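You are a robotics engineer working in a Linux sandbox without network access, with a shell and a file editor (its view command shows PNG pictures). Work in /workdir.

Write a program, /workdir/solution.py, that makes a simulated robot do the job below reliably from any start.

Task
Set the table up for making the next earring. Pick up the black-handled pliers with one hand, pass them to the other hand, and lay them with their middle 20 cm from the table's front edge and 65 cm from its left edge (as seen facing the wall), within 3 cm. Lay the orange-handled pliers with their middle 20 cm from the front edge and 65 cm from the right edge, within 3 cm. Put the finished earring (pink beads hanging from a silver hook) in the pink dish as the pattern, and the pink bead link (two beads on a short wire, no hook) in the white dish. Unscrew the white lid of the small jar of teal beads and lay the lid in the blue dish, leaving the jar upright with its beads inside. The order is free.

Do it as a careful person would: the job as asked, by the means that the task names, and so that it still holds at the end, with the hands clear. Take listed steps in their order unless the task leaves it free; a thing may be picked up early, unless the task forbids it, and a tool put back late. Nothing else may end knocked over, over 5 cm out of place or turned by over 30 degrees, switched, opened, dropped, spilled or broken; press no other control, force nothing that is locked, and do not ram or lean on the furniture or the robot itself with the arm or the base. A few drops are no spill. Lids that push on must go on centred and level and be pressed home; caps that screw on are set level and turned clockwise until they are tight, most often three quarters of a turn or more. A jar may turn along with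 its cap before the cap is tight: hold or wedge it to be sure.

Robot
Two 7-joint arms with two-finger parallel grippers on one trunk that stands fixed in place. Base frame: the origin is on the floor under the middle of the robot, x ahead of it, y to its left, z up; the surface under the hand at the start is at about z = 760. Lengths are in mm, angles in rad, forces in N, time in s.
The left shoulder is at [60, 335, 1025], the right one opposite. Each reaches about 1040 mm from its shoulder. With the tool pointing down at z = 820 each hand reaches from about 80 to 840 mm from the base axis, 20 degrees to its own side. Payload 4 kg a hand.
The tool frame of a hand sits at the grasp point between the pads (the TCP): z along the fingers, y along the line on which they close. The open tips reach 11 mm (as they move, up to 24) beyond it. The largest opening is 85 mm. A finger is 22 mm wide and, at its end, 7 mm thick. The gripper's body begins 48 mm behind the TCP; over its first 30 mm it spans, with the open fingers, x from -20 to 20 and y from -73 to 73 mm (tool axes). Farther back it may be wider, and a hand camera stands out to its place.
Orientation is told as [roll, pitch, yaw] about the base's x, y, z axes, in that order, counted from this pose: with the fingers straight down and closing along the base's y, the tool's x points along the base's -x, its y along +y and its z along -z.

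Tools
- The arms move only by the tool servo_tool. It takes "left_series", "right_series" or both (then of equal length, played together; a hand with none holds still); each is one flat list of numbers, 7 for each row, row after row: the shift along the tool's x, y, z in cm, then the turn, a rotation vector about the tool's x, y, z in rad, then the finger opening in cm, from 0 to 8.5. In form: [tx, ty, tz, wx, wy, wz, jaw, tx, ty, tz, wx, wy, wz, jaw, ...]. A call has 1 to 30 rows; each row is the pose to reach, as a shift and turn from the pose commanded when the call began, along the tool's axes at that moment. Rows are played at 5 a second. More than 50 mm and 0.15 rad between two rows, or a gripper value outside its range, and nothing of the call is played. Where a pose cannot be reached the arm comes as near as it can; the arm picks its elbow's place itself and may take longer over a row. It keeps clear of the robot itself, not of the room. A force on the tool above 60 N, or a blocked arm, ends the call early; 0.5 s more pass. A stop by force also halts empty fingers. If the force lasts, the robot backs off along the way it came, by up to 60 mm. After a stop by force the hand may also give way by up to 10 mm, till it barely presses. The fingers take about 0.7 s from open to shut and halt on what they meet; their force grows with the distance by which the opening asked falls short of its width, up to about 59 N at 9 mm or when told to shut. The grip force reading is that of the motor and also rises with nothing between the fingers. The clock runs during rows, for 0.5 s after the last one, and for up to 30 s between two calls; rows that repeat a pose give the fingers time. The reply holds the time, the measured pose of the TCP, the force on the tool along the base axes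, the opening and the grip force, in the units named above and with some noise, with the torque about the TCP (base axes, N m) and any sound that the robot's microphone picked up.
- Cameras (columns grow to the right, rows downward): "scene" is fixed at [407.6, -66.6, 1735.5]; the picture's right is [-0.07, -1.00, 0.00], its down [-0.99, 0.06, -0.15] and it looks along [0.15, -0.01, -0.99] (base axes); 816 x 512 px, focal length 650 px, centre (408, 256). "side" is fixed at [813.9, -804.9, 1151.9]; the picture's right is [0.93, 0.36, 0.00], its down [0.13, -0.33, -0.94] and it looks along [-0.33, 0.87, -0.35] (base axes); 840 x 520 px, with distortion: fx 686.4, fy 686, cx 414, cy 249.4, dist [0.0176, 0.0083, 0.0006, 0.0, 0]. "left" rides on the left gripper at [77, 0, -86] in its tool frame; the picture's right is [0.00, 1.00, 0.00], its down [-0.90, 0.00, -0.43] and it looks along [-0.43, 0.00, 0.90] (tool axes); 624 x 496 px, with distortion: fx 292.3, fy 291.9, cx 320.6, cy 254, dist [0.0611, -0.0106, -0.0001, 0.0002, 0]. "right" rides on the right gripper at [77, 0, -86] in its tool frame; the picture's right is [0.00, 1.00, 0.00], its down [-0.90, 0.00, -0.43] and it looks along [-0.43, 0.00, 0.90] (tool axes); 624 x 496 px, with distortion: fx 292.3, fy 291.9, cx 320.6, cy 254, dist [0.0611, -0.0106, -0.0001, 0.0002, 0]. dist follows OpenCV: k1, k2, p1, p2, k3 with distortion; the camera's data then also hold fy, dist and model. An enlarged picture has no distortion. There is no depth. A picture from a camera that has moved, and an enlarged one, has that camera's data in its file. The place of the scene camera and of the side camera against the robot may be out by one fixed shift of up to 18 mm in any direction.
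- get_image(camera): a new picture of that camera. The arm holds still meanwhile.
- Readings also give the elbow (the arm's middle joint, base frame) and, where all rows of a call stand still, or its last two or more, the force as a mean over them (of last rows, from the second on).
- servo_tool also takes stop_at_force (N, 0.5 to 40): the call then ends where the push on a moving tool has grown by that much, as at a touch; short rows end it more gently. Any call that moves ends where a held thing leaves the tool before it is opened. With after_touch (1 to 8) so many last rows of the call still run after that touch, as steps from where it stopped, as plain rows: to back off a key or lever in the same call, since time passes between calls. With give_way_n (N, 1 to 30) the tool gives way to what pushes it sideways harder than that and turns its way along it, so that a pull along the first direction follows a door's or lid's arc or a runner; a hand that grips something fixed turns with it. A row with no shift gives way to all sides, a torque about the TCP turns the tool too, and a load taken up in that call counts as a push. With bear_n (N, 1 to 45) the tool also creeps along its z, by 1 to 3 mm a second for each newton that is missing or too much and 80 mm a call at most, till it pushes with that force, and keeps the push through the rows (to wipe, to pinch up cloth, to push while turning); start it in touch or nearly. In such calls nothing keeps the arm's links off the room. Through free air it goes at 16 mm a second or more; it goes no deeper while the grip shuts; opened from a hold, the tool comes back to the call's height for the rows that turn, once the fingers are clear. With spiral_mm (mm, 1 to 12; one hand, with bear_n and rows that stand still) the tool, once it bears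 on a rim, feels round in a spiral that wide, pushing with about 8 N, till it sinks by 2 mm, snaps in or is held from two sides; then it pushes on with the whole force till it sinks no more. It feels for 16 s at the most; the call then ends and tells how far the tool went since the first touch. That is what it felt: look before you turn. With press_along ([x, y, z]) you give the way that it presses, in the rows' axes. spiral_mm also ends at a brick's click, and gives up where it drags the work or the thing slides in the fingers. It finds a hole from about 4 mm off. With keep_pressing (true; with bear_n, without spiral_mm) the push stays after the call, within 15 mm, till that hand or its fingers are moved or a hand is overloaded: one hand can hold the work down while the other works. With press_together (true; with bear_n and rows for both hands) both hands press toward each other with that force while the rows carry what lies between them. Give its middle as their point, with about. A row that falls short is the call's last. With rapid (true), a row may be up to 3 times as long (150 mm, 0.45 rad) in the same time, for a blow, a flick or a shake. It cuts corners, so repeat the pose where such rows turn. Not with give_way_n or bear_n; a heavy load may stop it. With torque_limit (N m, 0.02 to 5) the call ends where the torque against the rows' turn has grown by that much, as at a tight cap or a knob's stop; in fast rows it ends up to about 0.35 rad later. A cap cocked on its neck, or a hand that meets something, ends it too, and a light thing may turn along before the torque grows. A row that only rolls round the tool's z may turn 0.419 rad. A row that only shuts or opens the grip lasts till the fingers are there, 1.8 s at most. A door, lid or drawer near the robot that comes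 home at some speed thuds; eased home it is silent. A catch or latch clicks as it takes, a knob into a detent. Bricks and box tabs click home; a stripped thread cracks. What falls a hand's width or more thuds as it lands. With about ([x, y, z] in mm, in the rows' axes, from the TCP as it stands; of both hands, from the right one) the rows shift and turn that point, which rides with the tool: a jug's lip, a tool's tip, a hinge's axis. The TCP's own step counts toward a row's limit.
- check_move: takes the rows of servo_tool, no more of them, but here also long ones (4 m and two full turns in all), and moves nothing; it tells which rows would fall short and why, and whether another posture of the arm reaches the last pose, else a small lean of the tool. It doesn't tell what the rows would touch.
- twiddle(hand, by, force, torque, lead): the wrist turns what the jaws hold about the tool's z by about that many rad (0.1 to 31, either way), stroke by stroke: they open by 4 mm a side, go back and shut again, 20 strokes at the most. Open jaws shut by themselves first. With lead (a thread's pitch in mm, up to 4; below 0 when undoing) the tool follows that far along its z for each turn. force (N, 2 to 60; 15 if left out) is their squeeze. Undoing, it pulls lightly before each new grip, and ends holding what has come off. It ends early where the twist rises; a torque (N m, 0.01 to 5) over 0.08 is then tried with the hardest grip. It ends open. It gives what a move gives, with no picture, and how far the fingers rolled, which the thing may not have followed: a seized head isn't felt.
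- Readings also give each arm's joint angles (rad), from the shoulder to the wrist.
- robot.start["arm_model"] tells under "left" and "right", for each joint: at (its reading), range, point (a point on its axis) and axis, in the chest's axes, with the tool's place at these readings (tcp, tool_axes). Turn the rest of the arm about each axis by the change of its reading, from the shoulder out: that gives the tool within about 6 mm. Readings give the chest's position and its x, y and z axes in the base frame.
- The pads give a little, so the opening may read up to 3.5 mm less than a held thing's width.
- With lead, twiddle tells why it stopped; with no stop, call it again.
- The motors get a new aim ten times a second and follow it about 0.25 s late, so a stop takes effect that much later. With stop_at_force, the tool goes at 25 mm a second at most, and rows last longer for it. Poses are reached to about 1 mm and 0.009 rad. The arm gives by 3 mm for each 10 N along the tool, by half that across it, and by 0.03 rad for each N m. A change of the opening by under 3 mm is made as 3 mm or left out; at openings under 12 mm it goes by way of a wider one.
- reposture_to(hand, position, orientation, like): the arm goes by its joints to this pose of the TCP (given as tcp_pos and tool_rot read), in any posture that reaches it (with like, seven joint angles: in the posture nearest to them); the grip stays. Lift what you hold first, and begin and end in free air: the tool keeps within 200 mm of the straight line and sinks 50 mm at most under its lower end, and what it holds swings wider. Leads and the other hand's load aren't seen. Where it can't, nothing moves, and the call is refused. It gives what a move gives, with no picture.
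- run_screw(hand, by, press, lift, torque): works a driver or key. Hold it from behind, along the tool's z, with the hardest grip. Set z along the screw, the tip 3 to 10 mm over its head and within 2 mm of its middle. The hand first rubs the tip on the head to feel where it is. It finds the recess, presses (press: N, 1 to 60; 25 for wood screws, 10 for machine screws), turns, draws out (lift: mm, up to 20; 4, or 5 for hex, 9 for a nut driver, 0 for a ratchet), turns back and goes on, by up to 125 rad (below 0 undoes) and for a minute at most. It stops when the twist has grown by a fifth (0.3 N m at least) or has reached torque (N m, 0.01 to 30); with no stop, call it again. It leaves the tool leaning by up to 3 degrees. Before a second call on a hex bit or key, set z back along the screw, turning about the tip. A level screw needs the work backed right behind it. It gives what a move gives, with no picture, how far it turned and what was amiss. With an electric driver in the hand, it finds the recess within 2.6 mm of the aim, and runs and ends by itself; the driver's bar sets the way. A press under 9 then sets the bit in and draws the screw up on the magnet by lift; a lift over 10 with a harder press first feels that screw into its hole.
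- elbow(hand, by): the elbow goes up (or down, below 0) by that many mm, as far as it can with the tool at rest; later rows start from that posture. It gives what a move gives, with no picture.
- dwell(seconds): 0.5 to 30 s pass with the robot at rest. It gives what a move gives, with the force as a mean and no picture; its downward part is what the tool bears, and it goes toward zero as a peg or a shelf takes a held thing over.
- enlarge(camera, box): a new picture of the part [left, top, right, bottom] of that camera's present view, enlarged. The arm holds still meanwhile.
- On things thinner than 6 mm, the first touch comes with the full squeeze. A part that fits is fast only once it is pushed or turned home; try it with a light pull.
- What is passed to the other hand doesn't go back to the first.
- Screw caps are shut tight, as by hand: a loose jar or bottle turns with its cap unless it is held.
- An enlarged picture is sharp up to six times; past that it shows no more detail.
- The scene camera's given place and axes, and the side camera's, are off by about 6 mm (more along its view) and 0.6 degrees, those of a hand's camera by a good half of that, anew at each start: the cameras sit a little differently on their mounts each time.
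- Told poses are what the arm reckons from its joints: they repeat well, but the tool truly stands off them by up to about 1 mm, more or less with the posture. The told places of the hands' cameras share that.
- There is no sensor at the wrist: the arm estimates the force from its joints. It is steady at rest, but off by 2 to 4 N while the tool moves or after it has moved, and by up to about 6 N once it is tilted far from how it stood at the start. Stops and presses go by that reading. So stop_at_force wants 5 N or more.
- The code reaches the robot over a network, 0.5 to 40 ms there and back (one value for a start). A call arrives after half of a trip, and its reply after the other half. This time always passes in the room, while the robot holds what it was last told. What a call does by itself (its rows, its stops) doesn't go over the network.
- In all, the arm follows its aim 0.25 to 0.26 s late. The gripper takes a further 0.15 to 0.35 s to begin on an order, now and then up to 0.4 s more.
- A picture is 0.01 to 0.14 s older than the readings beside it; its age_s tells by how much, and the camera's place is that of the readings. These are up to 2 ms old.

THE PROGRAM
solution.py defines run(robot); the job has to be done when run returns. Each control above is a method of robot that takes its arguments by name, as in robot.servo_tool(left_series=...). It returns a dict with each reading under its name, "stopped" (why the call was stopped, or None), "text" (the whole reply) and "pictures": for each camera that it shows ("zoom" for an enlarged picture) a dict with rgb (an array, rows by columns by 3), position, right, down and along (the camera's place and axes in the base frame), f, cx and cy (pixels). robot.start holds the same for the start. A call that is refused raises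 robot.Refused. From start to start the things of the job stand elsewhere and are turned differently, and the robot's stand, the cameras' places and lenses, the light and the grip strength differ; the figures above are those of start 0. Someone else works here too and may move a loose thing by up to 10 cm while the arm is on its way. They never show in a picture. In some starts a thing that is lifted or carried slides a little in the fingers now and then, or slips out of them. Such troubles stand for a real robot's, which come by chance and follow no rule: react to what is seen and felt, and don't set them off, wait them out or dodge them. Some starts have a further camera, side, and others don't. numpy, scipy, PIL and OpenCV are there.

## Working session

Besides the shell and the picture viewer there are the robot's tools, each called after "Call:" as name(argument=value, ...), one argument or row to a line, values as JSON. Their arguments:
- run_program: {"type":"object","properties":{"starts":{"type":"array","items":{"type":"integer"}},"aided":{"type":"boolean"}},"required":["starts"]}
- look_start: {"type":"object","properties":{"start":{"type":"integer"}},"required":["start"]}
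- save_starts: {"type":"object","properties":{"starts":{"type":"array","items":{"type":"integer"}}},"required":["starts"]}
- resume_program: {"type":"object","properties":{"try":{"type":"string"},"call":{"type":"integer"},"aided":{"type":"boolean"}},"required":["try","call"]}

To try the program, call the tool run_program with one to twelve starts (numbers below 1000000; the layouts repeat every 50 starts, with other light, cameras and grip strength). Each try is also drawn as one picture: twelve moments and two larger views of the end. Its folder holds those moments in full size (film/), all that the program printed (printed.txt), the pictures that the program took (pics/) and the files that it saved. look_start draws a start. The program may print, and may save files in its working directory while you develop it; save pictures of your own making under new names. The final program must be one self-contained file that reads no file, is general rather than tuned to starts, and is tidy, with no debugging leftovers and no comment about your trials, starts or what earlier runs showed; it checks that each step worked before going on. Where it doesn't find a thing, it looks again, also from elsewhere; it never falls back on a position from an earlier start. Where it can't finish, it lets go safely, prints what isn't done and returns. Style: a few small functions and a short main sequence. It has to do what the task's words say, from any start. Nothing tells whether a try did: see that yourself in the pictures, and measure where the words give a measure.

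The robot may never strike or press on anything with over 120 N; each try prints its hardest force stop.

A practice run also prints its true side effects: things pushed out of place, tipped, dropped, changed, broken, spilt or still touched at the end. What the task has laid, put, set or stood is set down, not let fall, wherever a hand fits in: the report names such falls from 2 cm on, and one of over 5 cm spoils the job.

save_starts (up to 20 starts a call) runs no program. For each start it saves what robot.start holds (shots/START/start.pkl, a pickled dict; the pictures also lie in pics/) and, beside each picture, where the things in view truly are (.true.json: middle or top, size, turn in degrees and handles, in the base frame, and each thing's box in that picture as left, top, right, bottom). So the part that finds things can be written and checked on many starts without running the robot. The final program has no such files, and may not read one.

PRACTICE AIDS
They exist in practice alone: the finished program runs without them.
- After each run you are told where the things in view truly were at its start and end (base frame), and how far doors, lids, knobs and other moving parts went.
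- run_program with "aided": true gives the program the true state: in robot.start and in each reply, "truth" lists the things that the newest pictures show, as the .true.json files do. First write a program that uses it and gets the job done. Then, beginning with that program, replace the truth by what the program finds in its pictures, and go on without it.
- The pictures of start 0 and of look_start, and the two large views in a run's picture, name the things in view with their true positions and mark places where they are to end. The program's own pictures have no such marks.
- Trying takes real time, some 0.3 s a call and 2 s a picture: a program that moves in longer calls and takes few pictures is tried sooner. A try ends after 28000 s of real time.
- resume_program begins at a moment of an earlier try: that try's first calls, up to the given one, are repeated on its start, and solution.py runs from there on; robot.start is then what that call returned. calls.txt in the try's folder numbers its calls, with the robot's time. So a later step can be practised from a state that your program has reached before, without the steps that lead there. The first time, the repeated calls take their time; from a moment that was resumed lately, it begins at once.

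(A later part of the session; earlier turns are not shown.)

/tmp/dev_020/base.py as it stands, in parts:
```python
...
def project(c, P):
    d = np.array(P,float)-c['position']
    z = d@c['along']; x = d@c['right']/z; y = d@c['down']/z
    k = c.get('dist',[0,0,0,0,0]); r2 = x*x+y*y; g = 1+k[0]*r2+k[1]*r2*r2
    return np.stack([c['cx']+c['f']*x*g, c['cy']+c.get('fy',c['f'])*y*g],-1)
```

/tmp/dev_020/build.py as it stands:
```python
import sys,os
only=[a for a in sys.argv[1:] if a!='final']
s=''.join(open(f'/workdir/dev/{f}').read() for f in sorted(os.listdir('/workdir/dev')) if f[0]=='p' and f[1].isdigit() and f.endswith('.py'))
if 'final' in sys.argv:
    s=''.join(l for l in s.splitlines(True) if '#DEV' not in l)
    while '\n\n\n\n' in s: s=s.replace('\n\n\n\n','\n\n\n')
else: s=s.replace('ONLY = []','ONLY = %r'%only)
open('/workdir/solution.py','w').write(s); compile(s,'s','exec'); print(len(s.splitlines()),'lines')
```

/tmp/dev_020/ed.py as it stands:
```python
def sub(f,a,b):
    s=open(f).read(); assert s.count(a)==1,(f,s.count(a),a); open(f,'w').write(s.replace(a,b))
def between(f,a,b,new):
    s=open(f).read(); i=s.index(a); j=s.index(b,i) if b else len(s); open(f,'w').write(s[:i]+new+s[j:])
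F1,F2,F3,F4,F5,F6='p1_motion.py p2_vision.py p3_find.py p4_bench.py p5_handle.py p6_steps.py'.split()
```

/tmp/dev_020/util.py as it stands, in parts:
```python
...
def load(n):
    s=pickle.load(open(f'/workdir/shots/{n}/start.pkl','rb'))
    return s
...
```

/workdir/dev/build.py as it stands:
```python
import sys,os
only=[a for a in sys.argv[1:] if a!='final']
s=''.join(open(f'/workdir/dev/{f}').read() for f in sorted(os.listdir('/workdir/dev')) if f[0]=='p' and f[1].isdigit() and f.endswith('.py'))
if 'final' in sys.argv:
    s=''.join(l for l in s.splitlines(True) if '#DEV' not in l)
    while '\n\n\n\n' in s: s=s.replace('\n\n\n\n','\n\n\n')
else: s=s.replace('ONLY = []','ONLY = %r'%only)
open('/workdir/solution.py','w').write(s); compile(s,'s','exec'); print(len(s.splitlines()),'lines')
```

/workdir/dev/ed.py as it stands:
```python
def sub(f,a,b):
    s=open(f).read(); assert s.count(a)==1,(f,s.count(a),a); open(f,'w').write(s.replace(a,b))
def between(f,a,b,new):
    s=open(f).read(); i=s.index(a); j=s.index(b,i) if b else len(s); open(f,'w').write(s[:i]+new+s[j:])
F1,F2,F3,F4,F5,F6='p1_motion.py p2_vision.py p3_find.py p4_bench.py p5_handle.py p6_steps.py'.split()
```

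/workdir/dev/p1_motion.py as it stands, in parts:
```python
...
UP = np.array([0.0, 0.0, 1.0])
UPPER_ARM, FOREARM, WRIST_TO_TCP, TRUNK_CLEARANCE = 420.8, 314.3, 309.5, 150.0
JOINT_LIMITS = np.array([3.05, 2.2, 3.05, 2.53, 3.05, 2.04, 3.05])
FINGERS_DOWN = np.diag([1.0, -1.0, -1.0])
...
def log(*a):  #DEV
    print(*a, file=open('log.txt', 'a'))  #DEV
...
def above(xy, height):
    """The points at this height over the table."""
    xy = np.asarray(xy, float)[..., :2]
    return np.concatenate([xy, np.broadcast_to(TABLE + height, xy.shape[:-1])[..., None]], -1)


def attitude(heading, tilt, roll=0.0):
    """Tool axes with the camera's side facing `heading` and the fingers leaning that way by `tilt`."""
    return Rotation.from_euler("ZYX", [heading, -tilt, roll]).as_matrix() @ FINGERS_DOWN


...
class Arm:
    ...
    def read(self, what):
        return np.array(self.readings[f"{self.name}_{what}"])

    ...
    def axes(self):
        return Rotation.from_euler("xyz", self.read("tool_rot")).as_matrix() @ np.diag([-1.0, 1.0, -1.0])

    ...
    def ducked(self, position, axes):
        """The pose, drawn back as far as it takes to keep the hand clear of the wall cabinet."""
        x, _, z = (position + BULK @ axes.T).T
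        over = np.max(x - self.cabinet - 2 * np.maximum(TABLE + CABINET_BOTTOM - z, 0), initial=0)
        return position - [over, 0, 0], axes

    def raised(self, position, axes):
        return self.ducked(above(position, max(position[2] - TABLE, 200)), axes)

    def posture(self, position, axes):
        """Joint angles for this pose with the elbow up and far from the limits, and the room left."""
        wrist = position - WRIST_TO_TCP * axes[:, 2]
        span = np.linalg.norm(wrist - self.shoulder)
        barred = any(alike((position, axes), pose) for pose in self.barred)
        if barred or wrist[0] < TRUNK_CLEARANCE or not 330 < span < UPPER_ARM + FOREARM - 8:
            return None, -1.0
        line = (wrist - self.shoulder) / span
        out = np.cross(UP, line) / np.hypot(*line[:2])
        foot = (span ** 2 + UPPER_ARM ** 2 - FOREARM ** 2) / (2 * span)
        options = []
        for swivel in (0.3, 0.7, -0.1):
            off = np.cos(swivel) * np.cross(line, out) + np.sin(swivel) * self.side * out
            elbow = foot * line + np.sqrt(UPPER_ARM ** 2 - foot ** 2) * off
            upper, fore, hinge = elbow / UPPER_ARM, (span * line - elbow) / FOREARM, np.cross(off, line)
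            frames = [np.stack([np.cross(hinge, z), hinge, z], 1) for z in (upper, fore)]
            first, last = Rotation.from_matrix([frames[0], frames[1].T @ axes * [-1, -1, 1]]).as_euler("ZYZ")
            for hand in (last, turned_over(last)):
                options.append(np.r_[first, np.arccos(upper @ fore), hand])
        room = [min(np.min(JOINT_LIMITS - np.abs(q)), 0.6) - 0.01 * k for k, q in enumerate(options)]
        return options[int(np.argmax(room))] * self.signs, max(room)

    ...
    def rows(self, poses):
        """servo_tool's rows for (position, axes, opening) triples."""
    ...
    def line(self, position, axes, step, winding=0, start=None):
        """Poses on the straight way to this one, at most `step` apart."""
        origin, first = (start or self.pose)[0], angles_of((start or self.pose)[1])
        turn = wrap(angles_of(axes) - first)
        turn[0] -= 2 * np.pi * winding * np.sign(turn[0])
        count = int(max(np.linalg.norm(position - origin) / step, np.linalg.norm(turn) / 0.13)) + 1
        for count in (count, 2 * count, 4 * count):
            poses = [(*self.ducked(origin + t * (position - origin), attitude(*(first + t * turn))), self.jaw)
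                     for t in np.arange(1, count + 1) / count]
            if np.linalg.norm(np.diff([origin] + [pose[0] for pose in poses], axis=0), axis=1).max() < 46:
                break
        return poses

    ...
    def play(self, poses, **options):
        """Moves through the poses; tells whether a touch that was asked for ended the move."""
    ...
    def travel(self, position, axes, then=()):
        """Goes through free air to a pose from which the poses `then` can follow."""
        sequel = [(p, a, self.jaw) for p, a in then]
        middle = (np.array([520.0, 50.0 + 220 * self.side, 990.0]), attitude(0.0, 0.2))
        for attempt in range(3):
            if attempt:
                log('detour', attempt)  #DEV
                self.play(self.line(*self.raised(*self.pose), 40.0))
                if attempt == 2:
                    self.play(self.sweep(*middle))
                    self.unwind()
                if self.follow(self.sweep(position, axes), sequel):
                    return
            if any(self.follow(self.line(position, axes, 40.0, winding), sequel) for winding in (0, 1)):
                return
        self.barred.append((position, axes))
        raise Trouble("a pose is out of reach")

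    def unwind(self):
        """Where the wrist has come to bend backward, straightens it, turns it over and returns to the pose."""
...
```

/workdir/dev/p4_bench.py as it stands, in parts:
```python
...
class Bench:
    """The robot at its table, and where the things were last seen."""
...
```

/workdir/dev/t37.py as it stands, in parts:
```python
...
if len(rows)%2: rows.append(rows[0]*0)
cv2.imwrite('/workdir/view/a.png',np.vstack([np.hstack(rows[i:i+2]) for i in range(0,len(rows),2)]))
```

```bash
cd /workdir/dev && cat > t39.py <<'E'
import glob,re,collections
res=[]
for f in sorted(glob.glob('/workdir/runs/0[23][0-9]_*/log.txt')+glob.glob('/workdir/runs/040_*/log.txt')):
    if int(f.split('/')[3][:3]) in (35,36) or int(f.split('/')[3][:3])<26: continue
    L=open(f).read().splitlines(); cost=None
    for i,l in enumerate(L):
        m=re.match(r'plan ([\d.]+)',l)
        if m: cost=float(m.group(1))
        if l.startswith('pose'):
            bad=any('closed on nothing' in x for x in L[i+1:i+4])
            res.append((cost,bad,f.split('/')[3],'earring' in l))
        if 'TROUBLE something is in the way' in l: print('way',cost,f.split('/')[3])
for lo,hi in ((0,1),(1,1.5),(1.5,2),(2,2.5),(2.5,3),(3,3.5),(3.5,4),(4,9)):
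    r=[x for x in res if lo<=x[0]<hi]
    print(lo,hi,len(r),sum(x[1] for x in r), sorted({x[2][:3]+'_'+x[2][9:]+'*'*x[1] for x in r}) if lo>=2.5 else '')
E
python t39.py
```

```text
way 8.56 030_start7
way 8.99 030_start7
way 11.26 030_start7
way 2.64 040_start49Traceback (most recent call last):
  File "/workdir/dev/t39.py", line 14, in <module>
    r=[x for x in res if lo<=x[0]<hi]
                         ^^^^^^^^^^^
TypeError: '<=' not supported between instances of 'int' and 'NoneType'
```

```bash
cd /workdir/dev && sed -i 's/r=\[x for x in res if lo/r=[x for x in res if x[0] is not None and lo/' t39.py && python t39.py | tail -8; grep -h -B3 "upper arm on" ../runs/019_start57/log.txt ../runs/009_start7/log.txt | cut -c1-150 | head; grep -c "upper arm" ../runs/0{09_start7,19_start57,40_start47}/log.txt; cat > /workdir/solution.py <<'E'
import numpy as np
def run(robot):
    s=robot.start
    for k in ('right_tcp_pos','right_joint angles','right_elbow','left_elbow','stopped','text'): print(k,s.get(k))
    robot.get_image(camera='scene')
    if 'side' in str(s.get('pictures',{}).keys()): pass
    try: robot.get_image(camera='side')
    except Exception as e: print(e)
E
```

```text
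0 1 81 0 
1 1.5 19 0 
1.5 2 8 0 
2 2.5 17 3 
2.5 3 16 7 ['030_107*', '030_1257', '030_7*', '031_77', '032_73', '033_257', '033_357', '034_1257*', '034_2001', '034_2023', '037_1257', '037_3001']
3 3.5 12 3 ['030_107*', '030_1257*', '030_57', '030_7*', '032_157', '032_207', '032_7', '033_1257', '033_407', '034_1257', '037_809', '040_48']
3.5 4 9 6 ['030_7*', '032_107*', '032_1257*', '032_57', '033_107', '033_1257*', '033_307*', '038_3132', '040_41*']
4 9 14 7 ['030_107*', '030_57', '032_1257', '033_307', '034_2031', '040_41', '040_41*', '040_43', '040_49']
../runs/009_start7/log.txt:0
../runs/019_start57/log.txt:0
../runs/040_start47/log.txt:2
```

Call:
resume_program(
  try="040_start47",
  call=254,
)

```text
start 47: the program ran to its end; ended at 333 s after 2 calls; force stops 0; side effects: jar teal/cap is still touched; picture: runs/041_start47/film.png
truly, at the start (base frame, mm): flat-nose pliers middle [739.0, -14.0, 765.0], turned -90.0 degrees; work table top [650.0, 50.0, 760.0], turned -90.0 degrees; round-nose pliers middle [591.0, -31.0, 766.0], turned -90.0 degrees; bead earring middle [751.0, 82.0, 761.0], turned 60.0 degrees; sorting dish middle [607.0, -168.0, 772.0], turned 48.0 degrees; bead link middle [694.0, 146.0, 763.0], turned 114.0 degrees; sorting dish middle [380.0, -265.0, 772.0], turned 154.0 degrees; teal bead jar middle [480.0, -190.0, 789.0], turned -90.0 degrees; sorting dish middle [509.0, 241.0, 772.0], turned -163.0 degrees; jar lid middle [480.0, -190.0, 815.0], turned -90.0 degrees; brass bangle middle [620.0, -370.0, 762.0], turned -90.0 degrees; ear hook middle [605.0, 126.0, 761.0], turned -29.0 degrees; ear hook middle [593.0, 205.0, 761.0], turned -35.0 degrees; sponge middle [580.0, -480.0, 776.0]; ear hook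 middle [621.0, 100.0, 761.0], turned -5.0 degrees; ear hook middle [620.0, 95.0, 761.0], turned -92.0 degrees
truly, at the end (base frame, mm): flat-nose pliers middle [446.0, 159.0, 765.0], turned 65.0 degrees; work table top [650.0, 50.0, 760.0], turned -90.0 degrees; round-nose pliers middle [453.0, -53.0, 766.0], turned -144.0 degrees; bead earring middle [604.0, -173.0, 765.0], turned -95.0 degrees; sorting dish middle [607.0, -168.0, 772.0], turned 48.0 degrees; bead link middle [381.0, -266.0, 767.0], turned 57.0 degrees; sorting dish middle [380.0, -265.0, 772.0], turned 154.0 degrees; teal bead jar middle [478.0, -186.0, 789.0], turned -90.0 degrees; sorting dish middle [509.0, 241.0, 772.0], turned -163.0 degrees; jar lid middle [510.0, -82.0, 912.0], turned 169.0 degrees; bead drop middle [588.0, -168.0, 767.0], turned to -4.1 degrees (shut -125.0, open 125.0); round-nose pliers handle middle [435.0, -35.0, 766.0], turned to -0.0 degrees (shut 0.0, open 15.0); steel bangle middle [650.0, -285.0, 762.0], turned -90.0 degrees; brass bangle middle [620.0, -370.0, 762.0], turned -90.0 degrees; ear hook middle [621.0, 69.0, 761.0], turned 9.0 degrees; ear hook middle [620.0, 69.0, 761.0], turned -166.0 degrees
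truly, parts that move: kitchen scale tare button slides from 0 (shut) to 2 (open) mm: -0 at the start, -0 to -0 on the way, -0 at the end; bead drop turns from -125 (shut) to 125 (open) degrees: -101.7 at the start, -101.7 to -4.1 on the way, -4.1 at the end; flat-nose pliers handle turns from 0 (shut) to 24 (open) degrees: -0 at the start, -0 to -0 on the way, -0 at the end; round-nose pliers handle turns from 0 (shut) to 15 (open) degrees: -0 at the start, -0 to -0 on the way, -0 at the end
right_tcp_pos [478.8, -212.5, 875.2]
right_joint angles [2.169, -2.046, 0.948, 2.143, 1.445, 1.412, 0.271]
right_elbow [279.0, -636.9, 836.9]
left_elbow [452.2, 389.0, 1168.1]
stopped stopped in row 1 (right hand): the arm was blocked (upper arm on something outside); the commanded pose is now the measured one
text clock: 333.3
left_tcp_pos: [510.8, -77.5, 918.6]
left_tool_rot: [0.0, 0.604, 1.307]
left_ft_force: [-2.1, -0.9, -0.1]
left_torque: [0.12, -0.26, 0.25]
left_opening: 44.5
left_grip_force: 68.7
left_joint angles: [-0.12, 1.239, -1.492, 1.356, 0.852, 1.086, 0.709]
left_elbow: [452.2, 389.0, 1168.1]
right_tcp_pos: [478.8, -212.5, 875.2]
right_tool_rot: [0.042, 0.944, -1.803]
right_ft_force: [0.2, 1.3, -0.2]
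right_torque: [-0.1, 0.26, -0.19]
right_opening: 58.5
right_grip_force: 0.0
right_joint angles: [2.169, -2.046, 0.948, 2.143, 1.445, 1.412, 0.271]
right_elbow: [279.0, -636.9, 836.9]
right joints allow a turn about the tool's z of: [5.76, -2.793]
the right upper arm leant on something, up to 55 N
chest position: [-0.0, 0.0, 1024.8]
chest axes: [[1.0, 0.0, 0.0], [0.0, 1.0, 0.0], [0.0, 0.0, 1.0]]
hardest press of base, trunk or arm so far: 54 N
stops so far: 1
stopped in row 1 (right hand): the arm was blocked (upper arm on something outside); the commanded pose is now the measured one
```

```bash
cd /workdir/dev && python build.py && cat >> ../solution.py <<'E'

def run(robot):
    b=Bench(robot); a=b.arms[1]; a.jaw=85.
    print(a.read('joint angles'),a.read('elbow'),a.posture(*a.pose))
    goal=(np.array([430.0, -470, 1040]),attitude(-1.2,0.44))
    poses=a.line(*goal,40.)
    print(len(poses), robot.check_move(**a.rows(poses))['text'][:600])
    for p in poses[::3]:
        q,r=a.posture(p[0],p[1]); print(p[0].round(), q if q is None else q.round(2), round(r,2), np.linalg.norm(p[0]-309.5*p[1][:,2]-a.shoulder).round())
    for k in range(0,len(poses),4):
        a.play(poses[k:k+4]); print(a.readings['clock'],a.read('joint angles'),a.read('elbow'))
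E
ls ../runs/041_start47/film ../runs/041_start47/pics
```

```text
1447 lines
../runs/041_start47/film:
00_0s.png
01_22s.png
02_45s.png
03_65s.png
04_84s.png
05_113s.png
06_133s.png
07_167s.png
08_202s.png
09_242s.png
10_304s.png
11_333s.png

../runs/041_start47/pics:
291_scene.json
291_scene.png
292_side.json
292_side.png
```

Call:
resume_program(
  try="040_start47",
  call=253,
)

```text
start 47: the program crashed; ended at 335 s after 5 calls; force stops 0; side effects: jar teal/cap is still touched; picture: runs/042_start47/film.png
truly, at the start (base frame, mm): flat-nose pliers middle [739.0, -14.0, 765.0], turned -90.0 degrees; work table top [650.0, 50.0, 760.0], turned -90.0 degrees; round-nose pliers middle [591.0, -31.0, 766.0], turned -90.0 degrees; bead earring middle [751.0, 82.0, 761.0], turned 60.0 degrees; sorting dish middle [607.0, -168.0, 772.0], turned 48.0 degrees; bead link middle [694.0, 146.0, 763.0], turned 114.0 degrees; sorting dish middle [380.0, -265.0, 772.0], turned 154.0 degrees; teal bead jar middle [480.0, -190.0, 789.0], turned -90.0 degrees; sorting dish middle [509.0, 241.0, 772.0], turned -163.0 degrees; jar lid middle [480.0, -190.0, 815.0], turned -90.0 degrees; brass bangle middle [620.0, -370.0, 762.0], turned -90.0 degrees; ear hook middle [605.0, 126.0, 761.0], turned -29.0 degrees; ear hook middle [593.0, 205.0, 761.0], turned -35.0 degrees; sponge middle [580.0, -480.0, 776.0]; ear hook middle [621.0, 100.0, 761.0], turned -5.0 degrees; ear hook middle [620.0, 95.0, 761.0], turned -92.0 degrees
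truly, at the end (base frame, mm): flat-nose pliers middle [446.0, 159.0, 765.0], turned 65.0 degrees; work table top [650.0, 50.0, 760.0], turned -90.0 degrees; round-nose pliers middle [453.0, -53.0, 766.0], turned -144.0 degrees; bead earring middle [604.0, -173.0, 765.0], turned -95.0 degrees; sorting dish middle [607.0, -168.0, 772.0], turned 48.0 degrees; bead link middle [381.0, -266.0, 767.0], turned 57.0 degrees; sorting dish middle [380.0, -265.0, 772.0], turned 154.0 degrees; teal bead jar middle [478.0, -186.0, 789.0], turned -90.0 degrees; sorting dish middle [509.0, 241.0, 772.0], turned -163.0 degrees; jar lid middle [510.0, -82.0, 912.0], turned 169.0 degrees; round-nose pliers handle middle [435.0, -35.0, 766.0], turned to -0.0 degrees (shut 0.0, open 15.0); bead drop middle [588.0, -168.0, 767.0], turned to -4.1 degrees (shut -125.0, open 125.0); ear hook middle [621.0, 69.0, 761.0], turned 9.0 degrees; ear hook middle [620.0, 69.0, 761.0], turned -166.0 degrees; ear hook middle [620.0, 95.0, 761.0], turned -92.0 degrees; ear hook middle [621.0, 100.0, 761.0], turned -5.0 degrees
truly, parts that move: kitchen scale tare button slides from 0 (shut) to 2 (open) mm: -0 at the start, -0 to -0 on the way, -0 at the end; bead drop turns from -125 (shut) to 125 (open) degrees: -101.7 at the start, -101.7 to -4.1 on the way, -4.1 at the end; flat-nose pliers handle turns from 0 (shut) to 24 (open) degrees: -0 at the start, -0 to -0 on the way, -0 at the end; round-nose pliers handle turns from 0 (shut) to 15 (open) degrees: -0 at the start, -0 to -0 on the way, -0 at the end
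[ 1.98 -1.53  1.56  2.15  1.1   0.68  0.55] [ 240.  -709.9 1046.9] (array([-0.63,  0.75, -0.45,  2.12, -1.14,  0.74,  2.62]), np.float64(0.4076599231691005))
20 every row is in reach
[ 472. -215.  879.] [-0.68  0.68 -0.48  2.21 -1.27  0.66  2.67] 0.32 342.0
[ 465. -256.  904.] None -1.0 275.0
[ 459. -296.  930.] None -1.0 245.0
[ 452. -336.  955.] None -1.0 256.0
[ 446. -376.  981.] None -1.0 299.0
[ 439. -416. 1006.] [-1.43  0.22 -1.72  2.17  0.9   0.88 -1.51] 0.36 356.0
[ 432. -457. 1032.] [-1.21  0.22 -1.43  1.97  0.75  1.12 -1.6 ] 0.56 417.0
331.5 [ 1.97 -0.67  2.11  2.45  1.26 -0.23 -0.11] [ 172.9 -560.1 1358.7]
333.3 [ 2.67 -0.12  3.01  2.53  1.28 -0.44 -0.73] [ 114.1 -337.1 1442.1]
334.9 [ 2.71  0.02  2.88  2.48  1.66 -0.09 -1.56] [  57.9 -310.  1445. ]
Traceback (most recent call last):
  File "solution.py", line 1458, in run
    a.play(poses[k:k+4]); print(a.readings['clock'],a.read('joint angles'),a.read('elbow'))
    ~~~~~~^^^^^^^^^^^^^^
  File "solution.py", line 234, in play
    reply = self.robot.servo_tool(**self.rows(poses[k:k + 22]), **options)
Refused: row 1 steps farther than a row can; nothing moved
```

```bash
cd /workdir/dev && python build.py && cat > t40.py <<'E'
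import sys,glob,re; sys.path.insert(0,'/workdir')
import numpy as np, solution as S
from scipy.spatial.transform import Rotation as R
arms={n:S.Arm(None,n,{}) for n in ('left','right')}
def num(s): return np.array([float(v) for v in s.split()])
low=[]; n=0; tight=0; mv=0
for f in sorted(sum((glob.glob('/workdir/runs/%s_*/log.txt'%r) for r in sys.argv[1:]),[])):
    prev={}; sec=''; best=(9999,); n+=1
    for i,l in enumerate(open(f)):
        if l.startswith('====='): sec=l[6:22].strip()
        m=re.match(r'\s+([\d.]+) (left|right) (.*)',l)
        if not m: continue
        g=re.findall(r'\[([^\]]*)\]',m.group(3)); a=arms[m.group(2)]
        p=num(g[0]); ax=S.attitude(*np.radians(num(g[2]))); w=num(g[5])*a.signs[4:]
        fore=(ax*[-1,-1,1])@R.from_euler('ZYZ',w).as_matrix().T
        wr=p-309.5*ax[:,2]; e=wr-314.3*fore[:,2]
        if e[2]<best[0]: best=(round(e[2]),f.split('/')[3],i+1,sec,a.name,e.round().tolist(),p.round().tolist(),num(g[2]).tolist(),round(np.linalg.norm(wr-a.shoulder)))
    low.append(best)
low.sort(); print(n,[b[0] for b in low])
for b in low[:14]: print(*b)
E
python t40.py 034 037 038 040
```

```text
1447 lines
42 [843, 912, 944, 956, 964, 974, 984, 993, 996, 997, 998, 1004, 1017, 1018, 1018, 1019, 1023, 1025, 1029, 1040, 1043, 1047, 1049, 1065, 1070, 1070, 1074, 1076, 1076, 1078, 1079, 1085, 1087, 1092, 1094, 1109, 1116, 1118, 1123, 1125, 1126, 1141]
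843 040_start47 264 unscrew the lid right [281.0, -644.0, 843.0] [479.0, -213.0, 875.0] [77.0, 54.0, -2.0] 373
912 038_start3108 231 unscrew the lid left [437.0, 482.0, 912.0] [480.0, -75.0, 784.0] [-90.0, 54.0, 0.0] 453
944 040_start48 247 unscrew the lid right [327.0, -649.0, 944.0] [581.0, -210.0, 783.0] [90.0, 55.0, -0.0] 540
956 037_start809 270 unscrew the lid right [328.0, -645.0, 956.0] [580.0, -206.0, 783.0] [91.0, 54.0, -1.0] 536
964 034_start2012 233 unscrew the lid right [300.0, -672.0, 964.0] [530.0, -208.0, 783.0] [90.0, 54.0, -0.0] 490
974 040_start45 263 unscrew the lid right [269.0, -694.0, 974.0] [480.0, -208.0, 784.0] [90.0, 55.0, -0.0] 443
984 034_start2031 256 unscrew the lid right [339.0, -652.0, 984.0] [580.0, -205.0, 783.0] [90.0, 55.0, 1.0] 544
993 038_start3124 282 unscrew the lid right [333.0, -650.0, 993.0] [580.0, -207.0, 783.0] [90.0, 54.0, -0.0] 537
996 037_start3019 312 unscrew the lid left [95.0, -86.0, 996.0] [478.0, 150.0, 796.0] [60.0, 34.0, 0.0] 472
997 034_start2018 222 unscrew the lid right [358.0, -626.0, 997.0] [581.0, -157.0, 784.0] [90.0, 54.0, -0.0] 530
998 038_start3105 231 unscrew the lid right [338.0, -633.0, 998.0] [485.0, -156.0, 784.0] [104.0, 54.0, 0.0] 493
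1004 037_start1257 52 put the earring left [435.0, 530.0, 1004.0] [887.0, 283.0, 783.0] [-54.0, 54.0, -1.0] 704
1017 034_start1257 51 put the earring left [436.0, 521.0, 1017.0] [887.0, 283.0, 783.0] [-55.0, 54.0, -0.0] 703
1018 034_start2001 43 put the earring left [475.0, 404.0, 1018.0] [822.0, 109.0, 785.0] [-80.0, 49.0, -0.0] 722
```

```bash
cd /workdir/dev && cat > e3.py <<'E'
from ed import *
sub(F1,'''    def raised(self, position, axes):
''','''    def spread(self, position, axes):
        """The pose, put farther ahead where the arm would have to fold tightly and swing its elbow."""
        x, y, z = position - WRIST_TO_TCP * axes[:, 2] - self.shoulder
        return position + [max(np.sqrt(max((FOLDED - 10) ** 2 - y ** 2 - z ** 2, 0)) - x, 0), 0, 0], axes

    def raised(self, position, axes):
''')
sub(F1,'not 330 < span','not FOLDED < span')
sub(F1,'''UPPER_ARM, FOREARM, WRIST_TO_TCP, TRUNK_CLEARANCE = 420.8, 314.3, 309.5, 150.0
''','''UPPER_ARM, FOREARM, WRIST_TO_TCP, FOLDED, TRUNK_CLEARANCE = 420.8, 314.3, 309.5, 330.0, 150.0
''')
sub(F1,'''            poses = [(*self.ducked(origin + t * (position - origin), attitude(*(first + t * turn))), self.jaw)
                     for t in np.arange(1, count + 1) / count]
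''','''            way = [(origin + t * (position - origin), attitude(*(first + t * turn)))
                   for t in np.arange(1, count + 1) / count]
            poses = [(*self.ducked(*self.spread(*pose)), self.jaw) for pose in way]
''')
E
python e3.py && python build.py && cat >> ../solution.py <<'E'

def run(robot):
    b=Bench(robot); a=b.arms[1]; a.jaw=85.
    def show(t): print(t,a.readings['clock'],a.position,a.read('joint angles'),a.read('elbow'),a.readings['stopped'])
    show('start'); here=a.pose
    goal=(np.array([430.0, -470, 1040]),attitude(-1.2,0.44))
    for k in range(3):
        if k:
            a.travel(*here); show('back')
            a.readings.update(robot.elbow(hand='right',by=1047-float(a.read('elbow')[2]))); show('low')
        if k==2:
            a.readings.update(robot.elbow(hand='right',by=300)); show('up'); print(a.readings['text'][-200:])
        a.travel(*goal); show('parked'); a.unwind(); show('unwound')
E
```

```text
1453 lines
```

Call:
resume_program(
  try="040_start47",
  call=253,
)

```text
start 47: the program ran to its end; ended at 363 s after 13 calls; force stops 0; side effects: jar teal/cap is still touched; picture: runs/043_start47/film.png
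truly, at the start (base frame, mm): flat-nose pliers middle [739.0, -14.0, 765.0], turned -90.0 degrees; work table top [650.0, 50.0, 760.0], turned -90.0 degrees; round-nose pliers middle [591.0, -31.0, 766.0], turned -90.0 degrees; bead earring middle [751.0, 82.0, 761.0], turned 60.0 degrees; sorting dish middle [607.0, -168.0, 772.0], turned 48.0 degrees; bead link middle [694.0, 146.0, 763.0], turned 114.0 degrees; sorting dish middle [380.0, -265.0, 772.0], turned 154.0 degrees; teal bead jar middle [480.0, -190.0, 789.0], turned -90.0 degrees; sorting dish middle [509.0, 241.0, 772.0], turned -163.0 degrees; jar lid middle [480.0, -190.0, 815.0], turned -90.0 degrees; brass bangle middle [620.0, -370.0, 762.0], turned -90.0 degrees; ear hook middle [605.0, 126.0, 761.0], turned -29.0 degrees; ear hook middle [593.0, 205.0, 761.0], turned -35.0 degrees; sponge middle [580.0, -480.0, 776.0]; ear hook middle [621.0, 100.0, 761.0], turned -5.0 degrees; ear hook middle [620.0, 95.0, 761.0], turned -92.0 degrees
truly, at the end (base frame, mm): flat-nose pliers middle [446.0, 159.0, 765.0], turned 65.0 degrees; round-nose pliers middle [453.0, -53.0, 766.0], turned -144.0 degrees; bead earring middle [604.0, -173.0, 765.0], turned -95.0 degrees; sorting dish middle [607.0, -168.0, 772.0], turned 48.0 degrees; bead link middle [381.0, -266.0, 767.0], turned 57.0 degrees; sorting dish middle [380.0, -265.0, 772.0], turned 154.0 degrees; teal bead jar middle [478.0, -186.0, 789.0], turned -90.0 degrees; sorting dish middle [509.0, 241.0, 772.0], turned -163.0 degrees; jar lid middle [510.0, -82.0, 912.0], turned 169.0 degrees; round-nose pliers handle middle [435.0, -35.0, 766.0], turned to -0.0 degrees (shut 0.0, open 15.0); bead drop middle [588.0, -168.0, 767.0], turned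 to -4.1 degrees (shut -125.0, open 125.0); flat-nose pliers handle middle [435.0, 122.0, 764.0], turned to -0.0 degrees (shut 0.0, open 24.0); heart charm middle [753.0, -72.0, 770.0], turned 25.0 degrees; heart charm middle [750.0, -122.0, 770.0], turned 20.0 degrees; heart charm middle [760.0, -41.0, 770.0], turned -172.0 degrees; steel bangle middle [650.0, -285.0, 762.0], turned -90.0 degrees
truly, parts that move: bead drop turns from -125 (shut) to 125 (open) degrees: -4.1 at the start, -4.1 to -4.1 on the way, -4.1 at the end; round-nose pliers handle turns from 0 (shut) to 15 (open) degrees: -0 at the start, -0 to -0 on the way, -0 at the end; flat-nose pliers handle turns from 0 (shut) to 24 (open) degrees: -0 at the start, -0 to -0 on the way, -0 at the end
start 329.8 [ 474.3 -202.   870.6] [ 1.98 -1.53  1.56  2.15  1.1   0.68  0.55] [ 240.  -709.9 1046.9] None
parked 334.6 [ 429.1 -470.1 1039.6] [ 2.45 -0.07  2.54  1.92  0.51  1.01 -1.34] [  91.9 -335.1 1445.1] None
unwound 334.6 [ 429.1 -470.1 1039.6] [ 2.45 -0.07  2.54  1.92  0.51  1.01 -1.34] [  91.9 -335.1 1445.1] None
back 339.3 [ 476.  -202.9  869.2] [ 2.37 -0.78  2.59  2.14  2.12 -0.68 -0.55] [ 283.1 -522.9 1325.1] None
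low 342.0 [ 476.  -202.9  869.3] [ 2.07 -1.08  2.03  2.15  3.03 -0.35 -1.43] [ 248.1 -647.  1228. ] None
parked 348.0 [ 431.6 -470.1 1040.3] [ 1.12  0.18  1.38  1.92  0.22  0.94 -1.07] [ 106. -259. 1437.] None
unwound 348.0 [ 431.6 -470.1 1040.3] [ 1.12  0.18  1.38  1.92  0.22  0.94 -1.07] [ 106. -259. 1437.] None
back 353.4 [ 474.7 -201.3  871.1] [ 2.12 -1.    2.15  2.14  2.68 -0.41 -1.09] [ 255.  -622.  1258.1] None
low 354.9 [ 474.7 -201.6  871.2] [ 2.07 -1.07  2.05  2.14  2.96 -0.36 -1.36] [ 249.1 -644.  1232. ] None
up 358.2 [ 474.9 -201.6  871.2] [ 2.64 -0.71  2.98  2.12  1.96 -0.94 -0.41] [ 307.2 -445.1 1345. ] None
ight_elbow: [307.2, -445.1, 1345.0]
right hand out of reach, approached as far as the arm can: row 1
chest position: [-0.0, 0.0, 1024.8]
chest axes: [[1.0, 0.0, 0.0], [0.0, 1.0, 0.0], [0.0, 0.0, 1.0]]
parked 362.9 [ 429.9 -469.9 1039.8] [ 2.34 -0.09  2.4   1.91  0.54  1.04 -1.38] [  96. -343. 1444.] None
unwound 362.9 [ 429.9 -469.9 1039.8] [ 2.34 -0.09  2.4   1.91  0.54  1.04 -1.38] [  96. -343. 1444.] None
```

```bash
cd /workdir/dev && cat > e3.py <<'E'
from ed import *
sub(F1,'''        middle = (np.array([520.0, 50.0 + 220 * self.side, 990.0]), attitude(0.0, 0.2))
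''','''        middle = (np.array([520.0, 50.0 + 220 * self.side, 990.0]), attitude(0.0, 0.2))
        if self.read("elbow")[2] < self.shoulder[2] + 75:
            self.readings.update(self.robot.elbow(hand=self.name, by=200))
            log('elbow', self.readings['clock'], self.read('elbow'), self.read('joint angles'), self.readings['stopped'])  #DEV
''')
E
python e3.py && python build.py && cat > t41.py <<'E'
import sys,glob,json,cv2,numpy as np; sys.path.insert(0,'/workdir')
import solution as S
d='/workdir/runs/039_start43'
T={int(l.split()[0]):l.split()[1] for l in open(d+'/calls.txt')}
ims=[]
for f in sorted(glob.glob(d+'/pics/*.png')):
    if 'side' in f: continue
    j=json.load(open(f[:-3]+'json'))
    j=j.get('camera_data',j)
    p={k:np.array(v) if isinstance(v,list) else v for k,v in j.items()}
    im=cv2.imread(f); k=int(f.split('/')[-1][:3])
    st=np.arange(-110,110,1.1); xy=np.array([700,-40])+np.stack(np.meshgrid(-st,-st,indexing='ij'),-1)
    px=S.project(p,S.above(xy,8)).astype(np.float32)
    ok=(px[...,0]>0)&(px[...,0]<im.shape[1])&(px[...,1]>0)&(px[...,1]<im.shape[0])
    if ok[60:160,80:170].mean()<0.6: continue
    v=cv2.remap(im,px,None,cv2.INTER_LINEAR); v=np.uint8(255*(v/255)**0.7)
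    cv2.putText(v,'%d %s %s'%(k,f.split('_')[-1][:2],T.get(k,'')),(2,14),0,0.5,(0,0,255),2); ims.append(v)
print(len(ims)); ims=ims[:30]
while len(ims)%6: ims.append(ims[0]*0)
cv2.imwrite('/workdir/view/a.png',np.vstack([np.hstack(ims[i:i+6]) for i in range(0,len(ims),6)]))
E
head -c 600 ../runs/039_start43/pics/011_left.json; python t41.py
```

```text
1456 lines
{"position": [443.6, 600.4, 1151.2], "right": [0.9297, -0.3684, 0.0041], "down": [-0.3684, -0.9297, 0.002], "along": [0.003, -0.0034, -1.0], "f": 292.3, "cx": 320.6, "cy": 254.0, "fy": 291.9, "dist": [0.0611, -0.0106, -0.0001, 0.0002, 0], "model": "radial", "age_s": 0.039}29
```

View /workdir/view/a.png

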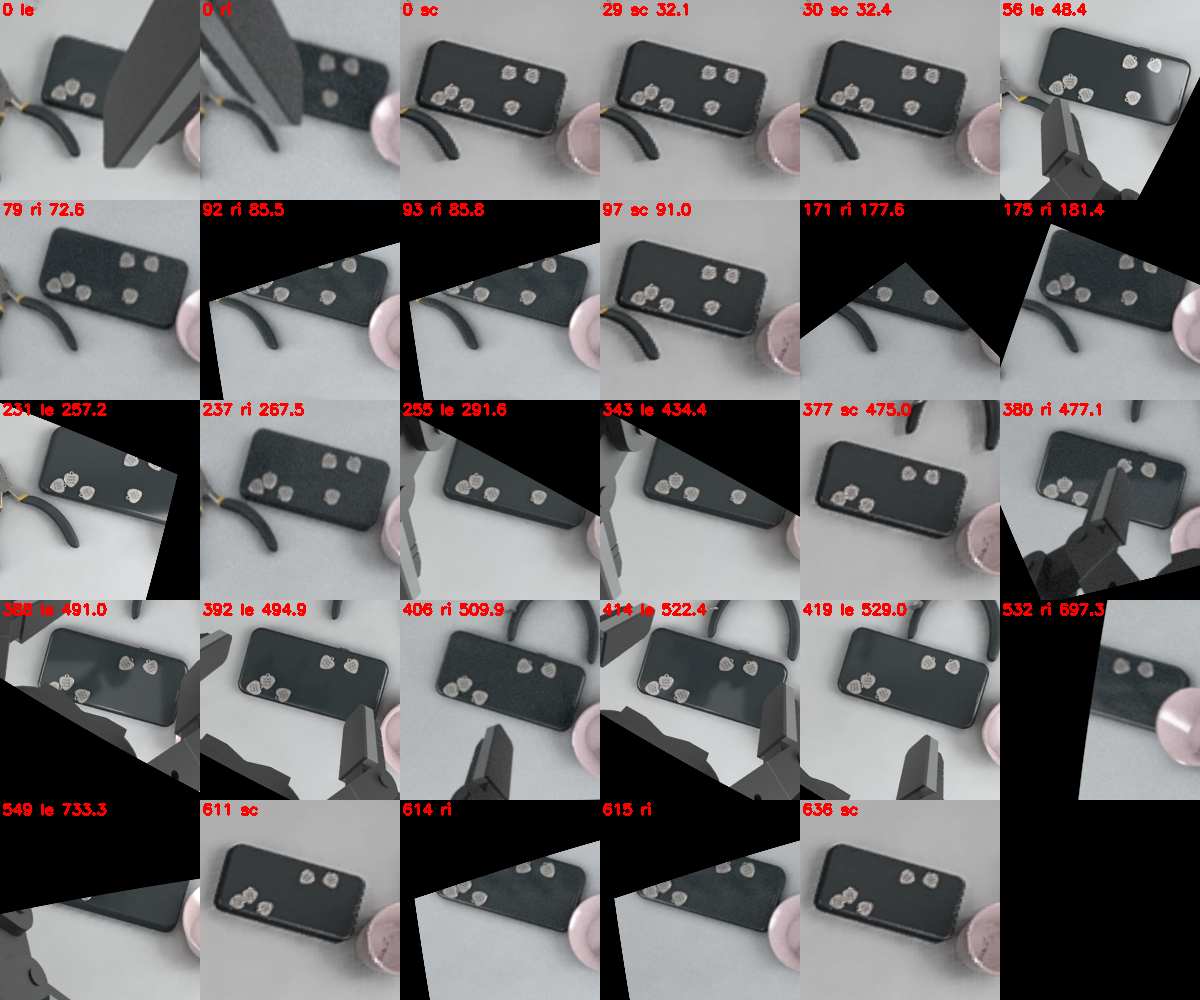

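```bash
cd /workdir; ls; ls runs | tail -30; wc -l dev/p*.py
```

```text
dev
pics
runs
shots
solution.py
start0
view
038_start3103
038_start3105
038_start3108
038_start3110
038_start3114
038_start3118
038_start3121
038_start3124
038_start3128
038_start3132
038_start3135
039_start40
039_start41
039_start42
039_start43
039_start44
039_start45
039_start46
039_start47
039_start48
039_start49
040_start41
040_start43
040_start45
040_start47
040_start48
040_start49
041_start47
042_start47
043_start47
  327 dev/p1_motion.py
   97 dev/p2_vision.py
  221 dev/p3_find.py
  260 dev/p4_bench.py
  210 dev/p5_handle.py
  341 dev/p6_steps.py
   16 dev/pv.py
 1472 total
```

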